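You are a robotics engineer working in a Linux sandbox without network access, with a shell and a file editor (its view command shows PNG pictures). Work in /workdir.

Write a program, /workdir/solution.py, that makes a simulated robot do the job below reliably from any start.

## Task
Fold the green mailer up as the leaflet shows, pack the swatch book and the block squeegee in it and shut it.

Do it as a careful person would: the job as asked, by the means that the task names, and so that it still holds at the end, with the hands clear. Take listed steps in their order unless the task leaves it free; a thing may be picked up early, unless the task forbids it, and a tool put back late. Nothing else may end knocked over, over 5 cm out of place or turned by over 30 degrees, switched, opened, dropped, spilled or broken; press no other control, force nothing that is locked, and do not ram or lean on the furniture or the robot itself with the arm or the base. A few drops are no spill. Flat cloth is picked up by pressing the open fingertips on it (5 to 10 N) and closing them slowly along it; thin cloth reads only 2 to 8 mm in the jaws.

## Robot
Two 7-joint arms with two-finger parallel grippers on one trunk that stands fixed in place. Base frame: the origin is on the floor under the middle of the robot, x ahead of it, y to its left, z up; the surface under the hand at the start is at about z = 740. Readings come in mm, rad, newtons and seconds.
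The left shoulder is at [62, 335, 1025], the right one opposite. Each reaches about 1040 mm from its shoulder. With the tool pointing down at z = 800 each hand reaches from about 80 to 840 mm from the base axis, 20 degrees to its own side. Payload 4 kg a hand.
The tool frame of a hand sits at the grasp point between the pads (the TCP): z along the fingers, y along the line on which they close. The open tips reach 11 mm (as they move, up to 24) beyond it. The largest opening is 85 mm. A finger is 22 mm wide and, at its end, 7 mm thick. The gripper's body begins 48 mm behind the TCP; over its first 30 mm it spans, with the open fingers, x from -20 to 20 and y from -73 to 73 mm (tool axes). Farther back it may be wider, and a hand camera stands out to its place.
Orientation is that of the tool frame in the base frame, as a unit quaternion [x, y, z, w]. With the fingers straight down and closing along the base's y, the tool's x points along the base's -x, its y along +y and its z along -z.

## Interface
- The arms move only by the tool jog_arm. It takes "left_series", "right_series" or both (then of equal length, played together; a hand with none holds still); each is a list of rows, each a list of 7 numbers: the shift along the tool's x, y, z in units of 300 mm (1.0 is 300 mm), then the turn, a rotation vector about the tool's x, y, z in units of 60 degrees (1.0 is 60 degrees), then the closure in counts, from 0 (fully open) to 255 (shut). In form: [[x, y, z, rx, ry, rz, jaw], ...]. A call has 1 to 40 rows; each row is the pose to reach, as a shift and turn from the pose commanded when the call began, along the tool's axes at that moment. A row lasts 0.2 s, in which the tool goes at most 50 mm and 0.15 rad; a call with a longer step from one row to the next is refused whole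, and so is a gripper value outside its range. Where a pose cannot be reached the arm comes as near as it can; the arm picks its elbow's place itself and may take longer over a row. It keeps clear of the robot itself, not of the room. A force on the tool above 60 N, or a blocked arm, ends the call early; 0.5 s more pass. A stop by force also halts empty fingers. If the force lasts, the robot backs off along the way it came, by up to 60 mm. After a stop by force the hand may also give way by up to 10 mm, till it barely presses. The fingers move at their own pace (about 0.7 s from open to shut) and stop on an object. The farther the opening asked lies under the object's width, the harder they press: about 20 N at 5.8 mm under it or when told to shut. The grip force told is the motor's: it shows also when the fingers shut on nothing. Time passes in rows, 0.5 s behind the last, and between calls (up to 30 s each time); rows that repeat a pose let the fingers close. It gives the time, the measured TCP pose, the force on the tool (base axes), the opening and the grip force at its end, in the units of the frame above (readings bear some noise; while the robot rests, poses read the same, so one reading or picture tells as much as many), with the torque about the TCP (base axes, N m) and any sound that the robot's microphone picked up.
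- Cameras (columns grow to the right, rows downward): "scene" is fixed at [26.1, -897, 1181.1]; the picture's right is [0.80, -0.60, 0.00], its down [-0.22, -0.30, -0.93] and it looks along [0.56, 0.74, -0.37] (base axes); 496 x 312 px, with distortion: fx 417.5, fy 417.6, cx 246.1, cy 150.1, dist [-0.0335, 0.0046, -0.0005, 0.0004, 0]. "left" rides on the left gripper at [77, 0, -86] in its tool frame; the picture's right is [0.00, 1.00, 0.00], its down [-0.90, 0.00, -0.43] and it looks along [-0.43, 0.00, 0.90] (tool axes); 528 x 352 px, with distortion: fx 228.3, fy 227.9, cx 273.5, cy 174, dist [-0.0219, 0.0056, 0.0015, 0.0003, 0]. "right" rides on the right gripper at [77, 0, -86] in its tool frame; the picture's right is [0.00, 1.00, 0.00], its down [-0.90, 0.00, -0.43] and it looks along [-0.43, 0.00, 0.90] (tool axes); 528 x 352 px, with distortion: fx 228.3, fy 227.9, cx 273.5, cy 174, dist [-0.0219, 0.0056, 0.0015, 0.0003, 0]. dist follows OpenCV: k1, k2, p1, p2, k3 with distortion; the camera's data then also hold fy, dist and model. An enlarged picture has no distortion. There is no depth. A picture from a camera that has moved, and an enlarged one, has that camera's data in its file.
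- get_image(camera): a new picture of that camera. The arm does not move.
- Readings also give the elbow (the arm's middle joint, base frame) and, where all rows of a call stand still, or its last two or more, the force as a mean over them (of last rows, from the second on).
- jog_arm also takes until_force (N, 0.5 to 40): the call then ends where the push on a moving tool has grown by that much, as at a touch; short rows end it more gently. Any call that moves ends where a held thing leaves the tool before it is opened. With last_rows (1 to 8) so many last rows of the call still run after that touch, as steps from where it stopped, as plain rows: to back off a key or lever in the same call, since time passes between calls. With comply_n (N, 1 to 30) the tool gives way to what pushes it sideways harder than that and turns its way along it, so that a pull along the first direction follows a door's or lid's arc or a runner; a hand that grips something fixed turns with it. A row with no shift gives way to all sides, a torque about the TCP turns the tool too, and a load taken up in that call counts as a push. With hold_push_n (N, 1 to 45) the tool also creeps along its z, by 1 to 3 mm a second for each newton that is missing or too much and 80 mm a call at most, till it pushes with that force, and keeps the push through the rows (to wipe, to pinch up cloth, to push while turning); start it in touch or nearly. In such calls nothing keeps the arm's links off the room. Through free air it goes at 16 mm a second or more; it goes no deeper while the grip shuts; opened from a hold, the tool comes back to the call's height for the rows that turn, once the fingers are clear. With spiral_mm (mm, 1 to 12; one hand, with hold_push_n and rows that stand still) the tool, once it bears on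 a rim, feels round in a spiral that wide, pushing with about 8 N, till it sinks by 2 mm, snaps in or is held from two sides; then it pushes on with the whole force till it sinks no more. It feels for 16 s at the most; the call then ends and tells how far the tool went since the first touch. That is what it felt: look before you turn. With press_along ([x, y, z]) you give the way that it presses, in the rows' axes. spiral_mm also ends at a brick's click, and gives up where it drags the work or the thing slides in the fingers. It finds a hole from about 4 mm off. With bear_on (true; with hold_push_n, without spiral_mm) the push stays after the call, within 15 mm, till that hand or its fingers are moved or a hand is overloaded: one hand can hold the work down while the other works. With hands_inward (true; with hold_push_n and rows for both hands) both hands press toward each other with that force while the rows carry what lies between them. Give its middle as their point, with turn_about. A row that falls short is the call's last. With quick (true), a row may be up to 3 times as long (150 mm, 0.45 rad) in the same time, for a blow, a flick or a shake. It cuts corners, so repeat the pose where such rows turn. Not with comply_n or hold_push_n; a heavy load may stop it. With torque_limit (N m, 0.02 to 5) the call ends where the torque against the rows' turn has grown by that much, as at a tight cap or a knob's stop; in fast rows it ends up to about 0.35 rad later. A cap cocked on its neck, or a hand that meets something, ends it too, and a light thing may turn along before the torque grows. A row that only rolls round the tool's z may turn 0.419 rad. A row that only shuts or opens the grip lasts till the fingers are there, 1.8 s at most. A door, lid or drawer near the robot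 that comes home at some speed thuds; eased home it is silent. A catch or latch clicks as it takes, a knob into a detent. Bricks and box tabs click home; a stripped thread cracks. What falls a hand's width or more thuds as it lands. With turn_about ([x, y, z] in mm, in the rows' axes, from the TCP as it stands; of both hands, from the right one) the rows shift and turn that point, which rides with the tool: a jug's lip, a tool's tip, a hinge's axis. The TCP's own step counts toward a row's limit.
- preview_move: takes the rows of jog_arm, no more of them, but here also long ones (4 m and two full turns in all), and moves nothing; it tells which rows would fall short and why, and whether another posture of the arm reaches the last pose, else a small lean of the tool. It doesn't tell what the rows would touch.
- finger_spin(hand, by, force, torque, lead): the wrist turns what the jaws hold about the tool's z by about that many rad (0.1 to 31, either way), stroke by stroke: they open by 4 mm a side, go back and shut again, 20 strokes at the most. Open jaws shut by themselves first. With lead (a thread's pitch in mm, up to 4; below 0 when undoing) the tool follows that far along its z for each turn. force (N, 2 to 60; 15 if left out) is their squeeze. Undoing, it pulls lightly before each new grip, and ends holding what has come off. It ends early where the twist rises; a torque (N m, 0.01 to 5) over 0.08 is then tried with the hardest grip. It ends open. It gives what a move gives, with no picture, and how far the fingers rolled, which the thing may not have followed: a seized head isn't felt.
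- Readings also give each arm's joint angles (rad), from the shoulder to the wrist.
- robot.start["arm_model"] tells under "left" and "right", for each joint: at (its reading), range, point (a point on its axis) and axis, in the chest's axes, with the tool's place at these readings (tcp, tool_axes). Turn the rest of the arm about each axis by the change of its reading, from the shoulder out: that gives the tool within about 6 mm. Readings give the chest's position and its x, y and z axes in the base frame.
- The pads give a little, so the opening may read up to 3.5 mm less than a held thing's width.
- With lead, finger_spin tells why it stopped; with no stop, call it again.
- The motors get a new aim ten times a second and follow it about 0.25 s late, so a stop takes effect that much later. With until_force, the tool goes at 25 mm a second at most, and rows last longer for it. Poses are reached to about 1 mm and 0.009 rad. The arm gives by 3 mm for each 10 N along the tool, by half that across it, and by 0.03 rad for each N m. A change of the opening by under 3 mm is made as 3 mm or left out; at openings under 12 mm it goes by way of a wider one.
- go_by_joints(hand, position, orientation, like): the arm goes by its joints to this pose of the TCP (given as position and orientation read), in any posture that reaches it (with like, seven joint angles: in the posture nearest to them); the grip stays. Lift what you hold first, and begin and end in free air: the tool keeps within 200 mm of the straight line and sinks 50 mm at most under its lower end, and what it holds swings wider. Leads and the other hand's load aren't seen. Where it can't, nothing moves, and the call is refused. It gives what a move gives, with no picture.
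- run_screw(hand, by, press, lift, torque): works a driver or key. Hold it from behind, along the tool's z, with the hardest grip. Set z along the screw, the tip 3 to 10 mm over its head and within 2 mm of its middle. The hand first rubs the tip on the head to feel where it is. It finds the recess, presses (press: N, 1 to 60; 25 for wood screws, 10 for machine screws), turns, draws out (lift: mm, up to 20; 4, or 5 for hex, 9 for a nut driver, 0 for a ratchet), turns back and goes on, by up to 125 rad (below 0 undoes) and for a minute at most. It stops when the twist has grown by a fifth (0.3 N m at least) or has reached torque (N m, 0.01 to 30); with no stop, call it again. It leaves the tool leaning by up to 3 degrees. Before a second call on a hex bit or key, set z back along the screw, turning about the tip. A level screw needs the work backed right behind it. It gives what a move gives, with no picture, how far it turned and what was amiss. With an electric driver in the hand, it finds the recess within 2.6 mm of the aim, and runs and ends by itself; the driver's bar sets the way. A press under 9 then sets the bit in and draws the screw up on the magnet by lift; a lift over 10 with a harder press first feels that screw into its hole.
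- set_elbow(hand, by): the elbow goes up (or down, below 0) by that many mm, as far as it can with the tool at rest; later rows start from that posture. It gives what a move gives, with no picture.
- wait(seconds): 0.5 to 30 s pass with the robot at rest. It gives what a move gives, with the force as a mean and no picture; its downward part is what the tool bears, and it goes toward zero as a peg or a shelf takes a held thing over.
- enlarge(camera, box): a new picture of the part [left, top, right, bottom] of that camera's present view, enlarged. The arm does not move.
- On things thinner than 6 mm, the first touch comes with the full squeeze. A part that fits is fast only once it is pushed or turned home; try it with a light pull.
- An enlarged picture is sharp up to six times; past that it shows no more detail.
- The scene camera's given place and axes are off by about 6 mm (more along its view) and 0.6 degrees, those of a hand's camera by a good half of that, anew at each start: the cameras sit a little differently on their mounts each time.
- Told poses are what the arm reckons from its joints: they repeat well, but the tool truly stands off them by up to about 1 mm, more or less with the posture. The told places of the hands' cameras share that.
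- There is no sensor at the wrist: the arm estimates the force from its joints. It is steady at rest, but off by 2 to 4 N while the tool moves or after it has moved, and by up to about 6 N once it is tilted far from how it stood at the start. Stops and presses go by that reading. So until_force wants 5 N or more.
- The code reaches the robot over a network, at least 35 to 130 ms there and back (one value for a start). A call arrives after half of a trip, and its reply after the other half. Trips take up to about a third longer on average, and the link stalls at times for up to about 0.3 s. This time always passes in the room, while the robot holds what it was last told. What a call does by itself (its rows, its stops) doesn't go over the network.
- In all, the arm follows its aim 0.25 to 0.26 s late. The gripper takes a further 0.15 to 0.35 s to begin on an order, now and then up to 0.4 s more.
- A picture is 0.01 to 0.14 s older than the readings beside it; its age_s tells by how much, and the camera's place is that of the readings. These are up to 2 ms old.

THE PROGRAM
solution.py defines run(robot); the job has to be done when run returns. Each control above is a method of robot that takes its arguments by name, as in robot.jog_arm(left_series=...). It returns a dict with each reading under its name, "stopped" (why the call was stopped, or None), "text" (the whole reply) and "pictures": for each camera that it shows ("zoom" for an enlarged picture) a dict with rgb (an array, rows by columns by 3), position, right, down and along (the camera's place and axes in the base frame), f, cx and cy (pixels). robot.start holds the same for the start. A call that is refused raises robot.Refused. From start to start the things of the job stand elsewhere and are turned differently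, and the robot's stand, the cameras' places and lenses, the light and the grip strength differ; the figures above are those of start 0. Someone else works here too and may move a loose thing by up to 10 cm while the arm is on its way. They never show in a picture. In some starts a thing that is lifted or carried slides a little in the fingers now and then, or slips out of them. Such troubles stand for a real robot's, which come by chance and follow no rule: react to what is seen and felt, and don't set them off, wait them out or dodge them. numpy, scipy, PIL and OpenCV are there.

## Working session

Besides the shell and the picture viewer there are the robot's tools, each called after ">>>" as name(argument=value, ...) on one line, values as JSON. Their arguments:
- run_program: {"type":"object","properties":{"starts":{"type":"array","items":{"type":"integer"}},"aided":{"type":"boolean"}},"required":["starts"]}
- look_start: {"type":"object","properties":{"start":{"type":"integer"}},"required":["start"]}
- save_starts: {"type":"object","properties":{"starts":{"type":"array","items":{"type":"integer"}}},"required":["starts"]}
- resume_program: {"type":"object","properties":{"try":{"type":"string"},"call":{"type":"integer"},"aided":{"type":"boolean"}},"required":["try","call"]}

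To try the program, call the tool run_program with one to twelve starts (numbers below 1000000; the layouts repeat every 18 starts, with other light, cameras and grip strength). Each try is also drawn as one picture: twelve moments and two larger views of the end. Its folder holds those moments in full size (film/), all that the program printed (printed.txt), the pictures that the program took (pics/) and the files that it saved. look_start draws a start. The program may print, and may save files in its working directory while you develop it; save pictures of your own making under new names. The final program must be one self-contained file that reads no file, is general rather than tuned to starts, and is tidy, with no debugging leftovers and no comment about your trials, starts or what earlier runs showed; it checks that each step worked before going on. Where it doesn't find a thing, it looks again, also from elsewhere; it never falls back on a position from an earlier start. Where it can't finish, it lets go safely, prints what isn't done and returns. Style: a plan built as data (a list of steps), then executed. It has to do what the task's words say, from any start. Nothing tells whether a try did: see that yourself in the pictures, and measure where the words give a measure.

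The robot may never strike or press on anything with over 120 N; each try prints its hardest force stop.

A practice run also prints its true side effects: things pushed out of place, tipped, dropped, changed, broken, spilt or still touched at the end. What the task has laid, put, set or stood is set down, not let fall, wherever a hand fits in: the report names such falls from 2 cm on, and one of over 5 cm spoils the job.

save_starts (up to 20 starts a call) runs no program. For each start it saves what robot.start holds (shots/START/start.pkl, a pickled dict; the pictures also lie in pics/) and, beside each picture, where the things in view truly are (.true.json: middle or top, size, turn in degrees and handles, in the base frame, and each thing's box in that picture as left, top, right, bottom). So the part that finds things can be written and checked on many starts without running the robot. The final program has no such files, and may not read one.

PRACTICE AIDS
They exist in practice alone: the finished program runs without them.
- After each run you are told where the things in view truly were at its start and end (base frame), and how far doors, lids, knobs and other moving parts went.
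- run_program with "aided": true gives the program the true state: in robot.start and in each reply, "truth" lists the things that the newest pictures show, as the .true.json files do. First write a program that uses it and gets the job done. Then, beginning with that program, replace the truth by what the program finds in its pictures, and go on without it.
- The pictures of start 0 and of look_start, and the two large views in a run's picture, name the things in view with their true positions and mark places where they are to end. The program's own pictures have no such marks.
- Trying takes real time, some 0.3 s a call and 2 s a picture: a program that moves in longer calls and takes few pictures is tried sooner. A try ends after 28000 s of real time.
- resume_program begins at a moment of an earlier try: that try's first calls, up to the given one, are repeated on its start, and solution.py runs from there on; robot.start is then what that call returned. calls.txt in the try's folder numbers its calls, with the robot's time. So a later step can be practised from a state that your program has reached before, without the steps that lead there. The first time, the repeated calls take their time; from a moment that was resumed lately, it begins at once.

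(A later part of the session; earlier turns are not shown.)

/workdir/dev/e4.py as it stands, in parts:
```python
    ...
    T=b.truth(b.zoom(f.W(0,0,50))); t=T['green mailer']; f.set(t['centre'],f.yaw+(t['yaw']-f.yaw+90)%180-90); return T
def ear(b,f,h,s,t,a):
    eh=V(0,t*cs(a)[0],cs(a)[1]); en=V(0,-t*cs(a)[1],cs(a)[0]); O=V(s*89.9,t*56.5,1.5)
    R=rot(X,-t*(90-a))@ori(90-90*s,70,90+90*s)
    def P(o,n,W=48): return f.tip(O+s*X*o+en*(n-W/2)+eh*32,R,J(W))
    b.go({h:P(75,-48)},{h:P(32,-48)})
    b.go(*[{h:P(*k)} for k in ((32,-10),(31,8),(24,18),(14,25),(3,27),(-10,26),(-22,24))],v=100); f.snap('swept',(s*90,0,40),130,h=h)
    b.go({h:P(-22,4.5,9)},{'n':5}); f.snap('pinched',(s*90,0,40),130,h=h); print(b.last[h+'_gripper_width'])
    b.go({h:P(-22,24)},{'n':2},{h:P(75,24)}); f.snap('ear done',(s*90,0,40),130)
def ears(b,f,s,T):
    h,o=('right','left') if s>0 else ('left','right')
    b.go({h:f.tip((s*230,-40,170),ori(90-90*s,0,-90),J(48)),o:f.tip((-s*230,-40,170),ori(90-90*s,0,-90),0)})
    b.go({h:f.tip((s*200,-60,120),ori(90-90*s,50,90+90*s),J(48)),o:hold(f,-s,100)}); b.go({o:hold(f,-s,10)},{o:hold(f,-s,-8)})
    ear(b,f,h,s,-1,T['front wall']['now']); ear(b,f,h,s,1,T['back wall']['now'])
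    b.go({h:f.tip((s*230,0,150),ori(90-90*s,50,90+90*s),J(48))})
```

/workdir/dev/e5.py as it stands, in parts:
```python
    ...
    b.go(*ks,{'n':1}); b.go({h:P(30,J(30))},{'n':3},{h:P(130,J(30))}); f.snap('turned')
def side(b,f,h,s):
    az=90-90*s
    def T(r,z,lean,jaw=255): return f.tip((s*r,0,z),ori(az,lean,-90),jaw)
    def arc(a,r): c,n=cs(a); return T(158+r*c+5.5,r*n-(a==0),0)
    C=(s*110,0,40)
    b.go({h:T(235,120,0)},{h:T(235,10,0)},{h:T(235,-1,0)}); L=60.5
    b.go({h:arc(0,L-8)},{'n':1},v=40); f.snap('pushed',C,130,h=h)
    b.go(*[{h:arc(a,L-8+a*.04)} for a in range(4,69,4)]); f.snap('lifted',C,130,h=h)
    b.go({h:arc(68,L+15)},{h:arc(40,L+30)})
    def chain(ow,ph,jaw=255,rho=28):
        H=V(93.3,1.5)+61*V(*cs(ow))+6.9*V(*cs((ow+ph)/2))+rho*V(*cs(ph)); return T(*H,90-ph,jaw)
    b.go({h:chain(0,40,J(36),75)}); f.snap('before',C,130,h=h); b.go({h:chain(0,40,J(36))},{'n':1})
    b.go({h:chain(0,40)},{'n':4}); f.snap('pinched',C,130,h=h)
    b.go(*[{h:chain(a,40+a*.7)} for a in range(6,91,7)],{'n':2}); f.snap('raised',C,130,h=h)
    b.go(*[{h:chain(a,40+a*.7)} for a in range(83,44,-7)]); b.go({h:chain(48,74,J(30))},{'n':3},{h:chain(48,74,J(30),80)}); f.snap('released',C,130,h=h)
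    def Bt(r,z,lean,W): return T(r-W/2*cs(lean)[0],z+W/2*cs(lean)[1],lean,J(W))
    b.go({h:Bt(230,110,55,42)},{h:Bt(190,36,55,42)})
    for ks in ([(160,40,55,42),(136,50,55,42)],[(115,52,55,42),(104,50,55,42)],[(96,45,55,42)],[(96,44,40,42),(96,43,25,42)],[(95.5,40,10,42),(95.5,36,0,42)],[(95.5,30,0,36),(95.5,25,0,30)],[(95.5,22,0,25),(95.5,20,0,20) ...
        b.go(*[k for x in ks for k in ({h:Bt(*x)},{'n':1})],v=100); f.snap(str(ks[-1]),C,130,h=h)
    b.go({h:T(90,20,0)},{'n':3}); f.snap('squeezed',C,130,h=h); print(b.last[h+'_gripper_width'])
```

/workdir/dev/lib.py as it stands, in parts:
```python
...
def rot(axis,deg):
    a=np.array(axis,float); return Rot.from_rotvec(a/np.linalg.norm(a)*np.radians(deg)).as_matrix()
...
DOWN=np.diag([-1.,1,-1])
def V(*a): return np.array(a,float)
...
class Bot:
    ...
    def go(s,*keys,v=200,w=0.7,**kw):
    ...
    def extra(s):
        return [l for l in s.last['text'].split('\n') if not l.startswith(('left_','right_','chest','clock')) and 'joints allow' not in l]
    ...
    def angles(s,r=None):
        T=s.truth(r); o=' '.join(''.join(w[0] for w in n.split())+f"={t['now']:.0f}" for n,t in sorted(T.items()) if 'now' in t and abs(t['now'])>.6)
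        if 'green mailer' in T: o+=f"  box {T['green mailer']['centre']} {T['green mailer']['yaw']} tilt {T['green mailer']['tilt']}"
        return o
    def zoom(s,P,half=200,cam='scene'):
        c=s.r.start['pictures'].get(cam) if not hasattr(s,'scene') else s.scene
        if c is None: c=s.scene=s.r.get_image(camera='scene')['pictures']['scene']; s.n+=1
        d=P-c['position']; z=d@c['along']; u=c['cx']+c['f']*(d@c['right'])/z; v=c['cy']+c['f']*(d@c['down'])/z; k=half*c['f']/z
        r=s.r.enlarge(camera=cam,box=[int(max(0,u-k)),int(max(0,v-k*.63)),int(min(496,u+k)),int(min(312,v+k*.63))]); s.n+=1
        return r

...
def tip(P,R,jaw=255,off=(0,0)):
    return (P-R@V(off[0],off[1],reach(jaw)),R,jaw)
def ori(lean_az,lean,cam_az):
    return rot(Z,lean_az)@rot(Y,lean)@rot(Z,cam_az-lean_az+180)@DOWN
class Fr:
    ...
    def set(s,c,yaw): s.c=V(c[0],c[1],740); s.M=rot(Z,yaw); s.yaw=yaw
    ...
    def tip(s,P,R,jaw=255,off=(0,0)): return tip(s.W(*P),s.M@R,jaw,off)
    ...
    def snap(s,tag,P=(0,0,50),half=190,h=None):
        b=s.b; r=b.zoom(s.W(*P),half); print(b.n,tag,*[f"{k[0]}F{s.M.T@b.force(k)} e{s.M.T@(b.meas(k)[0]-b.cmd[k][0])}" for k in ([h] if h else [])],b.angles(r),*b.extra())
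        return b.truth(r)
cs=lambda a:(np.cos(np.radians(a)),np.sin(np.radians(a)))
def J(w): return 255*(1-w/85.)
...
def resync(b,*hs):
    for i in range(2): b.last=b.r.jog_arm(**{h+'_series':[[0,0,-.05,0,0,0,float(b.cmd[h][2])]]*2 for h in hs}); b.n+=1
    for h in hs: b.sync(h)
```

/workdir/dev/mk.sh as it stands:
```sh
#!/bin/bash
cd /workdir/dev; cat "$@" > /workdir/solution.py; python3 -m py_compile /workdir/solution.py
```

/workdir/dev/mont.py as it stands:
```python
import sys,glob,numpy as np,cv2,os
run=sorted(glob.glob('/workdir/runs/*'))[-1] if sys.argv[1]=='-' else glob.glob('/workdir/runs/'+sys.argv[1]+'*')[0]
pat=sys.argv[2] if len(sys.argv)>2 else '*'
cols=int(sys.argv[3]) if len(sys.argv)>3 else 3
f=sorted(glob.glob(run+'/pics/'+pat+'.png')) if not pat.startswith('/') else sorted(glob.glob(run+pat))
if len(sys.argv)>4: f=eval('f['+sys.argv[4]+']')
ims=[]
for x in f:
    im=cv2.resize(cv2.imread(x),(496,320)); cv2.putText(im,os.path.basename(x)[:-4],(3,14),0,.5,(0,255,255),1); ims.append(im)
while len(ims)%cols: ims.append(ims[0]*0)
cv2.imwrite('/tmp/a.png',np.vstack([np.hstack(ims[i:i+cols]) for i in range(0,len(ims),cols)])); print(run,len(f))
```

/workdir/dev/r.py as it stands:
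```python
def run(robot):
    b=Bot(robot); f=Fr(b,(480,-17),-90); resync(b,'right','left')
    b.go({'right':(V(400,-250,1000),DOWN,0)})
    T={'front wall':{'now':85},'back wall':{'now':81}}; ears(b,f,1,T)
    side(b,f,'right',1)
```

View /tmp/a.png

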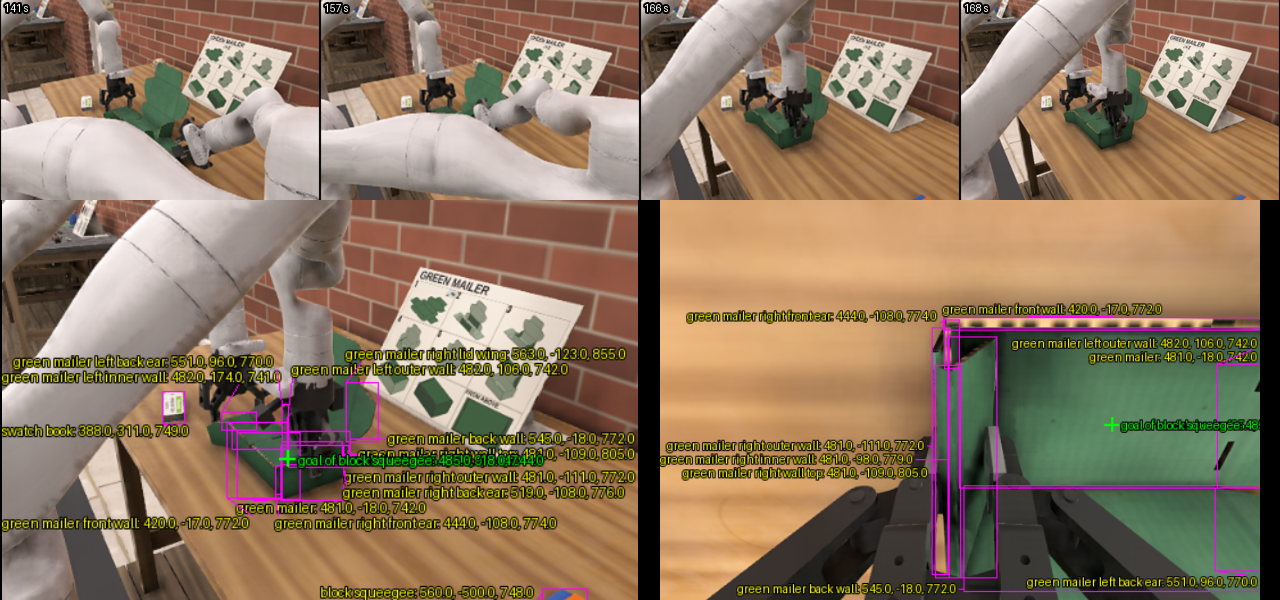

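```bash
cd /workdir/dev
python3 - <<'E'
s=open('e4.py').read()
i=s.index("def ear(b"); j=s.index("def ears(")
s=s[:i]+'''def ear(b,f,h,s,t,a):
    O=V(s*89.9,t*56.5,1.5)
    def P(o,n,W=48,a=83):
        eh=V(0,t*cs(a)[0],cs(a)[1]); en=V(0,-t*cs(a)[1],cs(a)[0])
        return f.tip(O+s*X*o+en*(n-W/2)+eh*32,rot(X,-t*(90-a))@ori(90-90*s,70,90+90*s),J(W))
    b.go({h:P(75,-48)},{h:P(32,-48)},*[{h:P(*k),'v':100} for k in ((32,-10),(31,8),(24,18),(14,25),(3,27),(-10,26),(-22,24))])
    b.go({h:P(-22,4.5,9,90)},{'n':5}); w=b.last[h+'_gripper_width']
    b.go({h:P(-22,14,15,90)},{'n':1},{h:P(-20,23,24,90)},{'n':1},{h:P(-5,24,24,90)},{h:P(20,24,24,90),'v':60},{h:P(75,24,24,90)}); f.snap(f'ear done {w}',(s*50,0,40),150)
'''+s[j:]
open('e4.py','w').write(s)
s=open('e5.py').read()
i=s.index("def side(")
s=s[:i]+'''def side(b,f,h,s):
    az=90-90*s
    def T(r,z,lean,jaw=255,off=0): return f.tip((s*(r+off*cs(lean)[0]),0,z-off*cs(lean)[1]),ori(az,lean,-90),jaw)
    def arc(a,r): c,n=cs(a); return T(161.2+r*c+5.5,r*n-(a==0),0)
    C=(s*90,0,40)
    b.go({h:T(235,120,0)},{h:T(235,10,0)},{h:T(235,-1,0)}); L=57.3
    b.go({h:arc(0,L-8)},{'n':1},v=40)
    b.go(*[{h:arc(a,L-8+a*.04)} for a in range(4,69,4)],{h:arc(68,L+15)},{h:arc(40,L+30)})
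    def warc(a,r=44):
        c,n=cs(a); o=np.clip((a-115)/25,0,1)*2-1
        return T(160+r*c+2*n,3+r*n-2*c,40,255,-o*5.5)
    b.go({h:T(240,25,40,255,-5.5)},{h:T(224,5,40,255,-5.5)},{h:T(209,8,40,255,-5.5)})
    b.go(*[{h:warc(a)} for a in range(38,111,8)]); f.snap('110',C,150,h=h)
    b.go(*[{h:warc(a)} for a in range(118,159,8)]); f.snap('158',C,150,h=h)
    b.go({h:T(119,4,40,255,-5.5)},{'n':3},v=50); f.snap('flat',C,150,h=h)
    b.go(*[{h:warc(a)} for a in range(158,80,-12)],{h:T(195,60,40)},{h:T(190,100,20)}); f.snap('top creased',C,150,h=h)
    def chain(ow,ph,jaw=255,rho=28):
        H=V(93.3,1.5)+61*V(*cs(ow))+6.9*V(*cs(ow+(ph-ow)*.35))+rho*V(*cs(ph)); return T(*H,90-ph,jaw)
    b.go({h:chain(0,88,J(40),85)},{h:chain(0,88,J(40))})
    b.go({h:chain(0,88)},{'n':4}); f.snap('pinched',C,150,h=h)
    b.go(*[{h:chain(a,88+a*.25)} for a in range(6,91,7)],{'n':2}); f.snap('raised',C,150,h=h)
    b.go(*[{h:chain(a,88+a*.25)} for a in range(83,44,-7)]); b.go({h:chain(46,98,J(30))},{'n':3},{h:chain(46,98,J(30),80)}); f.snap('released',C,150,h=h)
    def Bt(r,z,lean,W): return T(r,z,lean,J(W),-W/2)
    b.go({h:Bt(220,110,45,42)},{h:Bt(190,34,62,42)})
    for ks in ([(160,33,62,42),(135,33,62,42)],[(120,40,62,42),(105,44,60,42),(96,45,55,42)],[(96,44,40,42),(96,43,25,42)],[(95.5,40,10,42),(95.5,36,0,42)],[(95.5,32,0,36),(95.5,28,0,30)],[(95.5,25,0,25),(95.5,24,0,20)],[(95.5,24,0,15),(95,24,0,10)]):
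        b.go(*[k for x in ks for k in ({h:Bt(*x)},{'n':1})],v=100); f.snap(str(ks[-1]),C,150,h=h)
    b.go({h:T(90,24,0)},{'n':3}); f.snap('squeezed',C,150,h=h); print(b.last[h+'_gripper_width'])
'''
open('e5.py','w').write(s)
s=open('lib.py').read()
s=s.replace("""b=s.b; r=b.zoom(""","""b=s.b; ex=b.extra(); r=b.zoom(""").replace("b.angles(r),*b.extra())","b.angles(r),*ex)")
open('lib.py','w').write(s)
E
./mk.sh lib.py e4.py e5.py r.py
```

```text
(no output)
```

>>> resume_program(try="017_start17", call=51, aided=true)

```text
start 17: the program ran to its end; ended at 178 s after 54 calls; force stops 0; side effects: mailer right side is still touched; mailer right inner is still touched; mailer left inner is still touched; picture: runs/019_start17/film.png
truly, at the start (base frame, mm): green mailer middle [489.0, -51.0, 741.0], turned 4.0 degrees; swatch book middle [388.0, 311.0, 749.0], turned -108.0 degrees; green mailer inside top [488.0, -47.0, 743.0], turned 4.0 degrees; block squeegee middle [587.0, -277.0, 748.0], turned -56.0 degrees; green mailer front wall middle [495.0, -137.0, 741.0], turned to 0.0 degrees (shut 90.0, open 0.0); green mailer right front ear middle [609.0, -128.0, 741.0], turned to -0.0 degrees (shut 90.0, open 0.0); green mailer left front ear middle [380.0, -144.0, 741.0], turned to -0.0 degrees (shut 90.0, open 0.0); green mailer tuck flap middle [470.0, 203.0, 741.0], turned to -0.0 degrees (shut 90.0, open 0.0); green mailer lid middle [476.0, 121.0, 741.0], turned to -0.0 degrees (shut 90.0, open 0.0); green mailer left lid wing middle [372.0, 115.0, 741.0], turned to 0.0 degrees (shut 90.0, open 0.0); green mailer right outer wall middle [612.0, -42.0, 741.0], turned to -0.0 degrees (shut 90.0, open 0.0); green mailer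 left outer wall middle [365.0, -60.0, 741.0], turned to -0.0 degrees (shut 90.0, open 0.0); green mailer back wall middle [482.0, 36.0, 741.0], turned to -0.0 degrees (shut 90.0, open 0.0); green mailer left back ear middle [368.0, 27.0, 741.0], turned to 0.0 degrees (shut 90.0, open 0.0); green mailer right lid wing middle [580.0, 130.0, 741.0], turned to 0.0 degrees (shut 90.0, open 0.0); green mailer right wall top middle [646.0, -39.0, 741.0], turned to 0.0 degrees (shut 90.0, open 0.0)
truly, at the end (base frame, mm): green mailer middle [480.0, -17.0, 742.0], turned -91.0 degrees; swatch book middle [388.0, 311.0, 749.0], turned -108.0 degrees; green mailer inside top [484.0, -17.0, 743.0], turned -91.0 degrees; block squeegee middle [560.0, -500.0, 748.0], turned 0.0 degrees; green mailer right inner wall middle [479.0, -104.0, 776.0], turned to 121.9 degrees (shut 90.0, open 0.0); green mailer left inner wall middle [482.0, 174.0, 741.0], turned to 0.4 degrees (shut 90.0, open 0.0); green mailer right wall top middle [479.0, -107.0, 804.0], turned to 57.6 degrees (shut 90.0, open 0.0); green mailer right outer wall middle [479.0, -111.0, 772.0], turned to 90.5 degrees (shut 90.0, open 0.0); green mailer right back ear middle [513.0, -108.0, 773.0], turned to 89.9 degrees (shut 90.0, open 0.0); green mailer left wall top middle [482.0, 140.0, 742.0], turned to 0.3 degrees (shut 90.0, open 0.0); green mailer right front ear middle [446.0, -107.0, 771.0], turned to 89.9 degrees (shut 90.0, open 0.0); green mailer left outer wall middle [481.0, 107.0, 742.0], turned to -0.9 degrees (shut 90.0, open 0.0); green mailer right lid wing middle [546.0, -123.0, 858.0], turned to 0.1 degrees (shut 90.0, open 0.0); green mailer left back ear middle [547.0, 96.0, 771.0], turned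 to -14.5 degrees (shut 90.0, open 0.0); green mailer left front ear middle [411.0, 95.0, 771.0], turned to -30.5 degrees (shut 90.0, open 0.0); green mailer back wall middle [539.0, -18.0, 772.0], turned to 84.8 degrees (shut 90.0, open 0.0)
truly, parts that move: green mailer front wall turns from 90 (shut) to 0 (open) degrees: 0 at the start, 0 to 88.2 on the way, 88.1 at the end; green mailer right front ear turns from 90 (shut) to 0 (open) degrees: -0 at the start, -30.6 to 166.5 on the way, 89.9 at the end; green mailer left front ear turns from 90 (shut) to 0 (open) degrees: -0 at the start, -30.6 to -0 on the way, -30.5 at the end; green mailer tuck flap turns from 90 (shut) to 0 (open) degrees: -0 at the start, -0 to 3.3 on the way, 3.3 at the end; green mailer lid turns from 90 (shut) to 0 (open) degrees: -0 at the start, -0.6 to 0.5 on the way, -0.6 at the end; green mailer left lid wing turns from 90 (shut) to 0 (open) degrees: 0 at the start, 0 to 0.2 on the way, 0.2 at the end; green mailer right outer wall turns from 90 (shut) to 0 (open) degrees: -0 at the start, -0 to 90.5 on the way, 90.5 at the end; green mailer left outer wall turns from 90 (shut) to 0 (open) degrees: -0 at the start, -0.9 to 1.3 on the way, -0.9 at the end
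11 ear done 9.2 lbe=-15 lfe=-31 rbe=-15 rfe=89  box [482.0, -18.0, 742.0] -90.0 tilt 0
15 ear done 9.2 lbe=-15 lfe=-31 rbe=90 rfe=89  box [479.0, -18.0, 742.0] -91.0 tilt 0
22 110 rF[ 7.2 -3.   1.9] e[2.7 0.8 2. ] lbe=-14 lfe=-31 rbe=90 rfe=89 riw=63 row=26 rwt=14  box [480.0, -17.0, 742.0] -91.0 tilt 0
24 158 rF[ 1.  -2.4  0.6] e[0.1 0.5 0.8] bw=85 lbe=-14 lfe=-31 rbe=90 rfe=89 riw=150 row=8 rwt=8  box [480.0, -17.0, 742.0] -91.0 tilt 0
26 flat rF[ 0.4 -3.2  2.7] e[-0.7  0.5  0.8] bw=84 lbe=-14 lfe=-31 rbe=90 rfe=89 riw=154 rwt=25  box [480.0, -17.0, 742.0] -91.0 tilt 0
28 top creased rF[ 0.6 -1.  -1.3] e[-0.2  0.5  0.5] lbe=-14 lfe=-30 rbe=90 rfe=89 riw=83 row=5 rwt=9  box [480.0, -17.0, 742.0] -91.0 tilt 0
31 pinched rF[ 1.1  0.3 -1.2] e[0.3 0.7 0.3] lbe=-14 lfe=-30 rbe=90 rfe=89 riw=75 row=6 rwt=7  box [480.0, -17.0, 742.0] -91.0 tilt 0
33 raised rF[1.3 3.  0. ] e[0.6 1.1 0.8] lbe=-14 lfe=-30 low=1 rbe=90 rfe=90 riw=15 row=89 rwt=5  box [479.0, -17.0, 744.0] -91.0 tilt 1
36 released rF[ 1.2 -0.5 -0.8] e[0.2 1.  0.8] lbe=-14 lfe=-30 rbe=90 rfe=89 riw=45 row=43 rwt=6  box [480.0, -17.0, 742.0] -91.0 tilt 0
39 (135, 33, 62, 42) rF[ 2.9 -3.7  0.6] e[0.4 0.3 0.8] lbe=-14 lfe=-30 rbe=90 rfe=89 riw=77 row=54 rwt=11  box [480.0, -17.0, 742.0] -91.0 tilt 0
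41 (96, 45, 55, 42) rF[ 3.4 -2.5 -1.9] e[0.1 0.9 0.8] bw=84 lbe=-14 lfe=-30 rbe=90 rfe=89 riw=63 row=86 rwt=9  box [480.0, -17.0, 742.0] -91.0 tilt 0
43 (96, 43, 25, 42) rF[ 1.8 -2.  -0.4] e[ 0.2  0.3 -0.1] bw=84 lbe=-14 lfe=-30 rbe=90 rfe=89 riw=93 row=88 rwt=13  box [480.0, -17.0, 742.0] -91.0 tilt 0
45 (95.5, 36, 0, 42) rF[ 2.1  0.3 -0.5] e[0.1 0.5 0.9] bw=84 fw=88 lbe=-14 rbe=90 rfe=89 riw=115 row=89 rwt=15  box [480.0, -17.0, 742.0] -91.0 tilt 0
  stopped: stopped in row 4 (right hand): the held thing left the tool; the comma
48 (95.5, 28, 0, 30) rF[ 0.5 -0.7  2.4] e[0.  0.4 0.4] bw=84 fw=88 lbe=-14 rbe=89 rfe=90 riw=131 row=89 rwt=16  box [480.0, -17.0, 741.0] -91.0 tilt 0
50 (95.5, 24, 0, 20) rF[ 1.3 -1.   2.3] e[-0.6  0.5  1.1] bw=84 fw=88 lbe=-14 rbe=90 rfe=90 riw=132 row=90 rwt=30  box [480.0, -17.0, 742.0] -91.0 tilt 0
52 (95, 24, 0, 10) rF[ 0.2 -3.1  1. ] e[-0.9  0.6  0.5] bw=85 lbe=-14 lfe=-30 low=-1 rbe=90 rfe=90 riw=124 row=90 rwt=50  box [480.0, -17.0, 742.0] -91.0 tilt 0
54 squeezed rF[ 1.  -1.  -0.6] e[0.6 0.6 0.5] bw=85 lbe=-14 lfe=-30 low=-1 rbe=90 rfe=90 riw=122 row=90 rwt=58  box [480.0, -17.0, 742.0] -91.0 tilt 0
9.2
```

```bash
cd /workdir/dev; tail -2 ../runs/019_start17/calls.txt; cat > r.py <<'E'
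def run(robot):
    b=Bot(robot); f=Fr(b,(480,-17),-90.5); h='right'; b.cmd[h][2]=255
    p,R,j=b.cmd[h]
    for d in (3,6,9,12,15):
        b.go({h:(p-Z*d,R,255)},{'n':1},v=30); f.snap(f'down {d} w{b.last[h+"_gripper_width"]} g{b.last[h+"_grasp_force"]}',(90,0,40),150,h=h)
    b.go({h:(p-Z*4,R,255)}); b.go({h:(p-Z*4,R,J(30))},{'n':3}); f.snap('open',(90,0,40),150,h=h)
E
./mk.sh lib.py e4.py e5.py r.py
```

```text
104 177.5 s jog_arm
105 177.5 s enlarge
```

>>> resume_program(try="019_start17", call=105, aided=true)

```text
start 17: the program ran to its end; ended at 186 s after 14 calls; force stops 0; side effects: mailer right inner is still touched; mailer left inner is still touched; picture: runs/020_start17/film.png
truly, at the start (base frame, mm): green mailer middle [489.0, -51.0, 741.0], turned 4.0 degrees; swatch book middle [388.0, 311.0, 749.0], turned -108.0 degrees; green mailer inside top [488.0, -47.0, 743.0], turned 4.0 degrees; block squeegee middle [587.0, -277.0, 748.0], turned -56.0 degrees; green mailer front wall middle [495.0, -137.0, 741.0], turned to 0.0 degrees (shut 90.0, open 0.0); green mailer right front ear middle [609.0, -128.0, 741.0], turned to -0.0 degrees (shut 90.0, open 0.0); green mailer left front ear middle [380.0, -144.0, 741.0], turned to -0.0 degrees (shut 90.0, open 0.0); green mailer tuck flap middle [470.0, 203.0, 741.0], turned to -0.0 degrees (shut 90.0, open 0.0); green mailer lid middle [476.0, 121.0, 741.0], turned to -0.0 degrees (shut 90.0, open 0.0); green mailer left lid wing middle [372.0, 115.0, 741.0], turned to 0.0 degrees (shut 90.0, open 0.0); green mailer right outer wall middle [612.0, -42.0, 741.0], turned to -0.0 degrees (shut 90.0, open 0.0); green mailer left outer wall middle [365.0, -60.0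, 741.0], turned to -0.0 degrees (shut 90.0, open 0.0); green mailer back wall middle [482.0, 36.0, 741.0], turned to -0.0 degrees (shut 90.0, open 0.0); green mailer left back ear middle [368.0, 27.0, 741.0], turned to 0.0 degrees (shut 90.0, open 0.0); green mailer right lid wing middle [580.0, 130.0, 741.0], turned to 0.0 degrees (shut 90.0, open 0.0); green mailer right wall top middle [646.0, -39.0, 741.0], turned to 0.0 degrees (shut 90.0, open 0.0)
truly, at the end (base frame, mm): green mailer middle [480.0, -17.0, 741.0], turned -91.0 degrees; swatch book middle [388.0, 311.0, 749.0], turned -108.0 degrees; green mailer inside top [484.0, -17.0, 743.0], turned -91.0 degrees; block squeegee middle [560.0, -500.0, 748.0], turned 0.0 degrees; green mailer left inner wall middle [482.0, 174.0, 741.0], turned to 0.1 degrees (shut 90.0, open 0.0); green mailer right inner wall middle [479.0, -97.0, 779.0], turned to 115.0 degrees (shut 90.0, open 0.0); green mailer right wall top middle [479.0, -108.0, 805.0], turned to 47.8 degrees (shut 90.0, open 0.0); green mailer right outer wall middle [479.0, -111.0, 772.0], turned to 89.3 degrees (shut 90.0, open 0.0); green mailer left wall top middle [482.0, 141.0, 741.0], turned to -0.1 degrees (shut 90.0, open 0.0); green mailer right front ear middle [446.0, -107.0, 771.0], turned to 89.5 degrees (shut 90.0, open 0.0); green mailer left outer wall middle [481.0, 107.0, 741.0], turned to -0.0 degrees (shut 90.0, open 0.0); green mailer right lid wing middle [546.0, -122.0, 858.0], turned to 0.1 degrees (shut 90.0, open 0.0); green mailer left back ear middle [547.0, 96.0, 770.0], turned to -14.5 degrees (shut 90.0, open 0.0); green mailer left front ear middle [411.0, 95.0, 770.0], turned to -30.5 degrees (shut 90.0, open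 0.0); green mailer back wall middle [539.0, -18.0, 772.0], turned to 84.8 degrees (shut 90.0, open 0.0); green mailer front wall middle [422.0, -16.0, 772.0], turned to 88.2 degrees (shut 90.0, open 0.0)
truly, parts that move: green mailer front wall turns from 90 (shut) to 0 (open) degrees: 0 at the start, 0 to 88.2 on the way, 88.2 at the end; green mailer right front ear turns from 90 (shut) to 0 (open) degrees: -0 at the start, -30.6 to 166.5 on the way, 89.5 at the end; green mailer left front ear turns from 90 (shut) to 0 (open) degrees: -0 at the start, -30.6 to -0 on the way, -30.5 at the end; green mailer tuck flap turns from 90 (shut) to 0 (open) degrees: -0 at the start, -0 to 3.3 on the way, 3.3 at the end; green mailer lid turns from 90 (shut) to 0 (open) degrees: -0 at the start, -0.6 to 0.5 on the way, -0.6 at the end; green mailer left lid wing turns from 90 (shut) to 0 (open) degrees: 0 at the start, 0 to 0.2 on the way, 0.2 at the end; green mailer right outer wall turns from 90 (shut) to 0 (open) degrees: -0 at the start, -0 to 90.5 on the way, 89.3 at the end; green mailer left outer wall turns from 90 (shut) to 0 (open) degrees: -0 at the start, -0.9 to 1.3 on the way, -0 at the end
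3 down 3 w9.2 g33.3 rF[ 3.3 -2.4  5.6] e[-0.3  0.1  3. ] bw=85 lbe=-14 lfe=-30 rbe=90 rfe=90 riw=121 row=90 rwt=58  box [480.0, -17.0, 742.0] -91.0 tilt 0
5 down 6 w9.2 g34.1 rF[ 4.6 -3.8 11.7] e[-0.4  0.1  5.9] bw=85 lbe=-14 lfe=-30 rbe=90 rfe=90 riw=121 row=90 rwt=58  box [480.0, -17.0, 741.0] -91.0 tilt 0
7 down 9 w9.2 g33.4 rF[ 4.5 -4.  17.2] e[-0.4  0.1  8.9] bw=85 lbe=-14 lfe=-30 rbe=90 rfe=90 riw=121 row=90 rwt=59  box [480.0, -17.0, 741.0] -91.0 tilt 0
9 down 12 w9.2 g33.1 rF[ 5.6 -5.3 23. ] e[-0.4  0.1 11.8] bw=85 lbe=-14 lfe=-30 rbe=90 rfe=90 riw=120 row=90 rwt=59  box [480.0, -17.0, 741.0] -91.0 tilt 0
11 down 15 w9.2 g33.6 rF[ 7.  -6.6 29.6] e[-0.5  0.2 14.8] bw=85 lbe=-14 lfe=-30 rbe=90 rfe=90 riw=120 row=90 rwt=60  box [480.0, -17.0, 741.0] -91.0 tilt 0
14 open rF[-1.  -1.3  0.1] e[-0.6 -0.1  3.7] bw=85 lbe=-14 lfe=-30 rbe=89 rfe=90 riw=115 row=89 rwt=48  box [480.0, -17.0, 741.0] -91.0 tilt 0
```

```bash
cd /workdir/dev
cat > e6.py <<'E'
HAND={1:'right',-1:'left'}
def wallgrip(f,s,hh=30,jaw=255,lean=25,roll=0,a=89):
    R=rot(X,90-a)@ori(90-90*s,lean,90+90*s); P=V(s*38,-56.5-30*cs(a)[0],31.5)-R[:,2]*(hh-30)
    Q=rot(Y,s*roll); O=V(s*93.3,0,0); return f.tip(O+Q@(P-O),Q@R,jaw)
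def take(b,f,s,lean=25):
    h=HAND[s]; b.go({h:wallgrip(f,s,120,J(30),lean)},{h:wallgrip(f,s,30,J(30),lean)}); b.go({h:wallgrip(f,s,30,255,lean)},{'n':3})
def drop(b,f,s,lean=25):
    h=HAND[s]; b.go({h:wallgrip(f,s,30,J(30),lean)},{'n':2},{h:wallgrip(f,s,130,J(30),lean)},{h:f.tip((s*230,-50,130),ori(90-90*s,45,90+90*s),J(48))})
def pinch_turn(b,f,s,c2,yaw2):
    h=HAND[s]; b.go({h:f.tip((-150*s,-60,140),ori(0,0,90+90*s),J(30))}); take(b,f,s,0)
    c,y=f.c.copy(),f.yaw; ks=[]
    for t in np.linspace(0,1,19)[1:]:
        f.set(c[:2]+(V(*c2)-c[:2])*t,y+(yaw2-y)*t); ks.append({h:wallgrip(f,s,lean=0)})
    b.go(*ks,{'n':1}); f.snap('turned')
def ears(b,f,s):
    h=HAND[s]
    b.go({h:f.tip((s*230,-50,130),ori(90-90*s,45,90+90*s),J(48))})
    ear(b,f,h,s,-1,0); ear(b,f,h,s,1,0)
    b.go({h:f.tip((s*230,-20,150),ori(90-90*s,45,90+90*s),J(48))})
def side(b,f,s):
    az=90-90*s; h=HAND[s]; o=HAND[-s]
    def T(r,z,lean,jaw=255,off=0): return f.tip((s*(r+off*cs(lean)[0]),0,z-off*cs(lean)[1]),ori(az,lean,-90),jaw)
    def Bt(r,z,lean,W): return T(r,z,lean,J(W),-W/2)
    C=(s*90,0,40)
    b.go({h:T(250,100,45)},{h:T(240,8,48),o:wallgrip(f,-s,roll=6)},{'n':1}); f.snap('rolled',C,200,h=o)
    b.go({h:T(205,8,48)},{h:T(200,20,48),o:wallgrip(f,-s)},{h:T(185,45,50)},{h:T(165,66,55)},{'n':1}); f.snap('under',C,150,h=h)
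    for ks in ([(175,38,55,42),(160,40,55,42),(136,50,55,42)],[(115,52,55,42),(104,50,55,42),(96,45,55,42)],[(96,44,40,42),(96,43,25,42)],[(95.5,40,10,42),(95.5,36,0,42)],[(95.5,32,0,36),(95.5,28,0,30)],[(95.5,25,0,25),(95.5,24,0,20)],[(95.5,24,0,15),(95,24,0,10)]):
        b.go(*[k for x in ks for k in ({h:Bt(*x)},{'n':1})],v=100); f.snap(str(ks[-1]),C,150,h=h)
    b.go({h:T(90,24,0)},{'n':3}); f.snap('squeezed',C,150,h=h); print(b.last[h+'_gripper_width'])
    b.go({h:T(86,24,0,J(30))},{'n':3},{h:T(86,100,0,J(30))}); f.snap('free',C,150,h=h)
E
cat > r.py <<'E'
def run(robot):
    b=Bot(robot); f=Fr(b,(489,-53),4.2); resync(b,'right','left')
    b.go({'left':(V(480,400,1000),DOWN,255),'right':f.tip((-190,0,140),ori(0,0,180),0)})
    pinch_turn(b,f,1,(480,-20),-90)
    ears(b,f,-1); take(b,f,-1); drop(b,f,1,0); ears(b,f,1); side(b,f,1)
E
./mk.sh lib.py e4.py e6.py r.py
```

```text
(no output)
```

>>> resume_program(try="016_start17", call=42, aided=true)

```text
start 17: the program ran to its end; ended at 167 s after 55 calls; force stops 2, the hardest at 68 N; side effects: mailer front is still touched; picture: runs/021_start17/film.png
truly, at the start (base frame, mm): green mailer middle [489.0, -51.0, 741.0], turned 4.0 degrees; swatch book middle [388.0, 311.0, 749.0], turned -108.0 degrees; green mailer inside top [488.0, -47.0, 743.0], turned 4.0 degrees; block squeegee middle [587.0, -277.0, 748.0], turned -56.0 degrees; green mailer front wall middle [495.0, -137.0, 741.0], turned to 0.0 degrees (shut 90.0, open 0.0); green mailer right front ear middle [609.0, -128.0, 741.0], turned to -0.0 degrees (shut 90.0, open 0.0); green mailer left front ear middle [380.0, -144.0, 741.0], turned to -0.0 degrees (shut 90.0, open 0.0); green mailer tuck flap middle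 [470.0, 203.0, 741.0], turned to -0.0 degrees (shut 90.0, open 0.0); green mailer lid middle [476.0, 121.0, 741.0], turned to -0.0 degrees (shut 90.0, open 0.0); green mailer left lid wing middle [372.0, 115.0, 741.0], turned to 0.0 degrees (shut 90.0, open 0.0); green mailer right outer wall middle [612.0, -42.0, 741.0], turned to -0.0 degrees (shut 90.0, open 0.0); green mailer left outer wall middle [365.0, -60.0, 741.0], turned to -0.0 degrees (shut 90.0, open 0.0); green mailer back wall middle [482.0, 36.0, 741.0], turned to -0.0 degrees (shut 90.0, open 0.0); green mailer left back ear middle [368.0, 27.0, 741.0], turned to 0.0 degrees (shut 90.0, open 0.0); green mailer right lid wing middle [580.0, 130.0, 741.0], turned to 0.0 degrees (shut 90.0, open 0.0); green mailer right wall top middle [646.0, -39.0, 741.0], turned to 0.0 degrees (shut 90.0, open 0.0)
truly, at the end (base frame, mm): green mailer middle [526.0, 14.0, 770.0], turned -87.0 degrees; swatch book middle [436.0, 302.0, 749.0], turned -111.0 degrees; green mailer inside top [529.0, 14.0, 774.0], turned -87.0 degrees; block squeegee middle [560.0, -500.0, 748.0], turned 0.0 degrees; green mailer front wall middle [451.0, 10.0, 758.0], turned to 59.1 degrees (shut 90.0, open 0.0); green mailer left front ear middle [460.0, 101.0, 778.0], turned to 90.2 degrees (shut 90.0, open 0.0); green mailer right lid wing middle [550.0, -89.0, 911.0], turned to 0.1 degrees (shut 90.0, open 0.0); green mailer right back ear middle [579.0, -97.0, 829.0], turned to -14.4 degrees (shut 90.0, open 0.0); green mailer right outer wall middle [532.0, -110.0, 771.0], turned to 0.0 degrees (shut 90.0, open 0.0); green mailer right front ear middle [456.0, -105.0, 756.0], turned to -5.5 degrees (shut 90.0, open 0.0);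 green mailer right wall top middle [534.0, -144.0, 771.0], turned to 0.0 degrees (shut 90.0, open 0.0); green mailer right inner wall middle [535.0, -177.0, 772.0], turned to 0.0 degrees (shut 90.0, open 0.0); green mailer left back ear middle [539.0, 105.0, 819.0], turned to 90.5 degrees (shut 90.0, open 0.0); green mailer lid middle [545.0, 16.0, 910.0], turned to -0.2 degrees (shut 90.0, open 0.0); green mailer back wall middle [567.0, 16.0, 828.0], turned to 75.7 degrees (shut 90.0, open 0.0); green mailer left outer wall middle [520.0, 138.0, 770.0], turned to 0.9 degrees (shut 90.0, open 0.0)
truly, parts that move: green mailer front wall turns from 90 (shut) to 0 (open) degrees: 0 at the start, 0 to 89.9 on the way, 59.1 at the end; green mailer right front ear turns from 90 (shut) to 0 (open) degrees: -0 at the start, -30.6 to -0 on the way, -5.5 at the end; green mailer left front ear turns from 90 (shut) to 0 (open) degrees: -0 at the start, -30.6 to 170.8 on the way, 90.2 at the end; green mailer tuck flap turns from 90 (shut) to 0 (open) degrees: -0 at the start, -0 to 3.3 on the way, 3.3 at the end; green mailer lid turns from 90 (shut) to 0 (open) degrees: -0 at the start, -0.5 to 0.3 on the way, -0.2 at the end; green mailer left lid wing turns from 90 (shut) to 0 (open) degrees: 0 at the start, 0 to 0.2 on the way, 0.2 at the end; green mailer right outer wall turns from 90 (shut) to 0 (open) degrees: -0 at the start, -0.1 to 0.6 on the way, 0 at the end; green mailer left outer wall turns from 90 (shut) to 0 (open) degrees: -0 at the start, -0 to 2.6 on the way, 0.9 at the end
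the force on the tool passed its limit a
  stopped: stopped in row 3 (left hand): the force on the tool passed its limit a
  stopped: stopped in row 8 (right hand): the arm was blocked; the commanded pose
27 ear done 8.4 bw=75 fw=76 lbe=91 lfe=90 low=1 rfe=-28  box [503.0, 24.0, 742.0] -71.0 tilt 0 stops so far: 3, the hardest at 68 N
31 ear done 8.4 bw=75 fw=76 lbe=91 lfe=90 low=1 rbe=-14 rfe=-28  box [503.0, 24.0, 742.0] -71.0 tilt 0 stops so far: 3, the hardest at 68 N
34 rolled lF[ 7.8 -4.3 43.2] e[10.8  0.6 27.1] bw=74 fw=72 lbe=91 lfe=90 low=1 rfe=-24  box [501.0, 24.0, 742.0] -72.0 tilt 0 stops so far: 3, the hardest at 68 N
36 under rF[ 1.  -3.4 -1.4] e[-0.2 -3.4 -3.8] bw=74 fw=70 lbe=91 lfe=90 low=1 rfe=-23  box [501.0, 23.0, 742.0] -72.0 tilt 1 stops so far: 3, the hardest at 68 N
38 (136, 50, 55, 42) rF[ 2.7 -3.5 -0.3] e[ 0.2 -3.9 -3.6] bw=74 fw=70 lbe=91 lfe=90 low=1 rbe=-14 rfe=-22  box [501.0, 23.0, 742.0] -72.0 tilt 0 stops so far: 3, the hardest at 68 N
40 (96, 45, 55, 42) rF[ 2.7 -3.2 -1.1] e[ 0.2 -4.  -3.4] bw=74 fw=70 lbe=91 lfe=90 low=1 rbe=-14 rfe=-21  box [501.0, 23.0, 742.0] -72.0 tilt 0 stops so far: 3, the hardest at 68 N
42 (96, 43, 25, 42) rF[ 0.8 -0.4  0. ] e[-0.1 -3.1 -3.2] bw=74 fw=69 lbe=91 lfe=90 low=1 rbe=-14 rfe=-20  box [500.0, 23.0, 742.0] -73.0 tilt 0 stops so far: 3, the hardest at 68 N
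44 (95.5, 36, 0, 42) rF[ 0.3 -1.9 -0.6] e[-0.2 -3.6 -3.6] bw=74 fw=68 lbe=91 lfe=90 low=1 rbe=-14 rfe=-19  box [501.0, 23.0, 742.0] -73.0 tilt 0 stops so far: 3, the hardest at 68 N
46 (95.5, 28, 0, 30) rF[ 0.2 -0.9 -0.2] e[ 0.3 -3.6 -3.6] bw=74 fw=68 lbe=91 lfe=90 low=1 rbe=-14 rfe=-18  box [501.0, 23.0, 742.0] -73.0 tilt 0 stops so far: 3, the hardest at 68 N
  stopped: stopped in row 4 (left hand): the held thing left the tool; the comman
49 (95.5, 24, 0, 20) rF[ 0.6 -1.7 -0.2] e[-0.1 -0.5  0.2] bw=76 fw=59 lbe=91 lfe=90 low=1 rbe=-14 rfe=-5  box [526.0, 14.0, 770.0] -87.0 tilt 29 stops so far: 3, the hardest at 68 N
51 (95, 24, 0, 10) rF[ 0.1 -0.6  0.9] e[-0.4 -0.8  0.8] bw=76 fw=59 lbe=91 lfe=90 low=1 rbe=-14 rfe=-6  box [526.0, 14.0, 770.0] -87.0 tilt 29 stops so far: 3, the hardest at 68 N
53 squeezed rF[ 0.1 -0.6  1. ] e[-0.4 -0.8  1.1] bw=76 fw=59 lbe=91 lfe=90 low=1 rbe=-14 rfe=-5  box [526.0, 14.0, 770.0] -87.0 tilt 29 stops so far: 3, the hardest at 68 N
0.0
55 free rF[ 0.9 -1.6 -0.7] e[-0.  -1.2  0.4] bw=76 fw=59 lbe=90 lfe=90 low=1 rbe=-14 rfe=-6  box [526.0, 14.0, 770.0] -87.0 tilt 29 stops so far: 3, the hardest at 68 N
```

```bash
cd /workdir; head -14 runs/021_start17/printed.txt | cut -c1-330; sed -n 43,70p runs/021_start17/calls.txt | cut -c1-160 | tr '\n' ';'; python3 dev/mont.py - '*zoom' 3 '1:7'
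```

```text
9 turned bw=79 fw=89 lbe=-15 lfe=-31 rbe=-15 rfe=-31  box [481.0, -16.0, 742.0] -90.0 tilt 0
14 ear done 8.4 bw=77 fw=89 lbe=-15 lfe=91 rbe=-15 rfe=-31  box [481.0, -16.0, 742.0] -90.0 tilt 0
18 ear done 6.8 bw=85 fw=89 lbe=91 lfe=91 rbe=-15 rfe=-31  box [481.0, -16.0, 742.0] -90.0 tilt 0
  stopped: stopped in row 8 (left hand): the force on the tool passed its limit a
  stopped: stopped in row 3 (left hand): the force on the tool passed its limit a
  stopped: stopped in row 8 (right hand): the arm was blocked; the commanded pose
27 ear done 8.4 bw=75 fw=76 lbe=91 lfe=90 low=1 rfe=-28  box [503.0, 24.0, 742.0] -71.0 tilt 0 stops so far: 3, the hardest at 68 N
31 ear done 8.4 bw=75 fw=76 lbe=91 lfe=90 low=1 rbe=-14 rfe=-28  box [503.0, 24.0, 742.0] -71.0 tilt 0 stops so far: 3, the hardest at 68 N
34 rolled lF[ 7.8 -4.3 43.2] e[10.8  0.6 27.1] bw=74 fw=72 lbe=91 lfe=90 low=1 rfe=-24  box [501.0, 24.0, 742.0] -72.0 tilt 0 stops so far: 3, the hardest at 68 N
36 under rF[ 1.  -3.4 -1.4] e[-0.2 -3.4 -3.8] bw=74 fw=70 lbe=91 lfe=90 low=1 rfe=-23  box [501.0, 23.0, 742.0] -72.0 tilt 1 stops so far: 3, the hardest at 68 N
38 (136, 50, 55, 42) rF[ 2.7 -3.5 -0.3] e[ 0.2 -3.9 -3.6] bw=74 fw=70 lbe=91 lfe=90 low=1 rbe=-14 rfe=-22  box [501.0, 23.0, 742.0] -72.0 tilt 0 stops so far: 3, the hardest at 68 N
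40 (96, 45, 55, 42) rF[ 2.7 -3.2 -1.1] e[ 0.2 -4.  -3.4] bw=74 fw=70 lbe=91 lfe=90 low=1 rbe=-14 rfe=-21  box [501.0, 23.0, 742.0] -72.0 tilt 0 stops so far: 3, the hardest at 68 N
42 (96, 43, 25, 42) rF[ 0.8 -0.4  0. ] e[-0.1 -3.1 -3.2] bw=74 fw=69 lbe=91 lfe=90 low=1 rbe=-14 rfe=-20  box [500.0, 23.0, 742.0] -73.0 tilt 0 stops so far: 3, the hardest at 68 N
44 (95.5, 36, 0, 42) rF[ 0.3 -1.9 -0.6] e[-0.2 -3.6 -3.6] bw=74 fw=68 lbe=91 lfe=90 low=1 rbe=-14 rfe=-19  box [501.0, 23.0, 742.0] -73.0 tilt 0 stops so far: 3, the hardest at 68 N
43 83.2 s jog_arm;44 84.2 s jog_arm;45 86.7 s jog_arm;46 88.9 s jog_arm;47 91.2 s jog_arm;48 93.1 s jog_arm;49 97.5 s jog_arm;50 97.5 s get_image;51 97.6 s enlarge;52 100.8 s jog_arm;53 104.1 s jog_arm;54 105.9 s jog_arm;55 108.6 s jog_arm;56 108.7 s enlarge;57 112.2 s jog_arm;58 114.0 s jog_arm;59 116.5 s jog_arm;60 116.6 s enlarge;61 118.1 s jog_arm;62 120.5 s jog_arm;63 121.6 s jog_arm;64 124.4 s jog_arm;65 126.4 s jog_arm;66 129.7 s jog_arm;67 131.5 s jog_arm;68 134.1 s jog_arm;69 134.1 s enlarge;70 137.7 s jog_arm;/workdir/runs/021_start17 6
```

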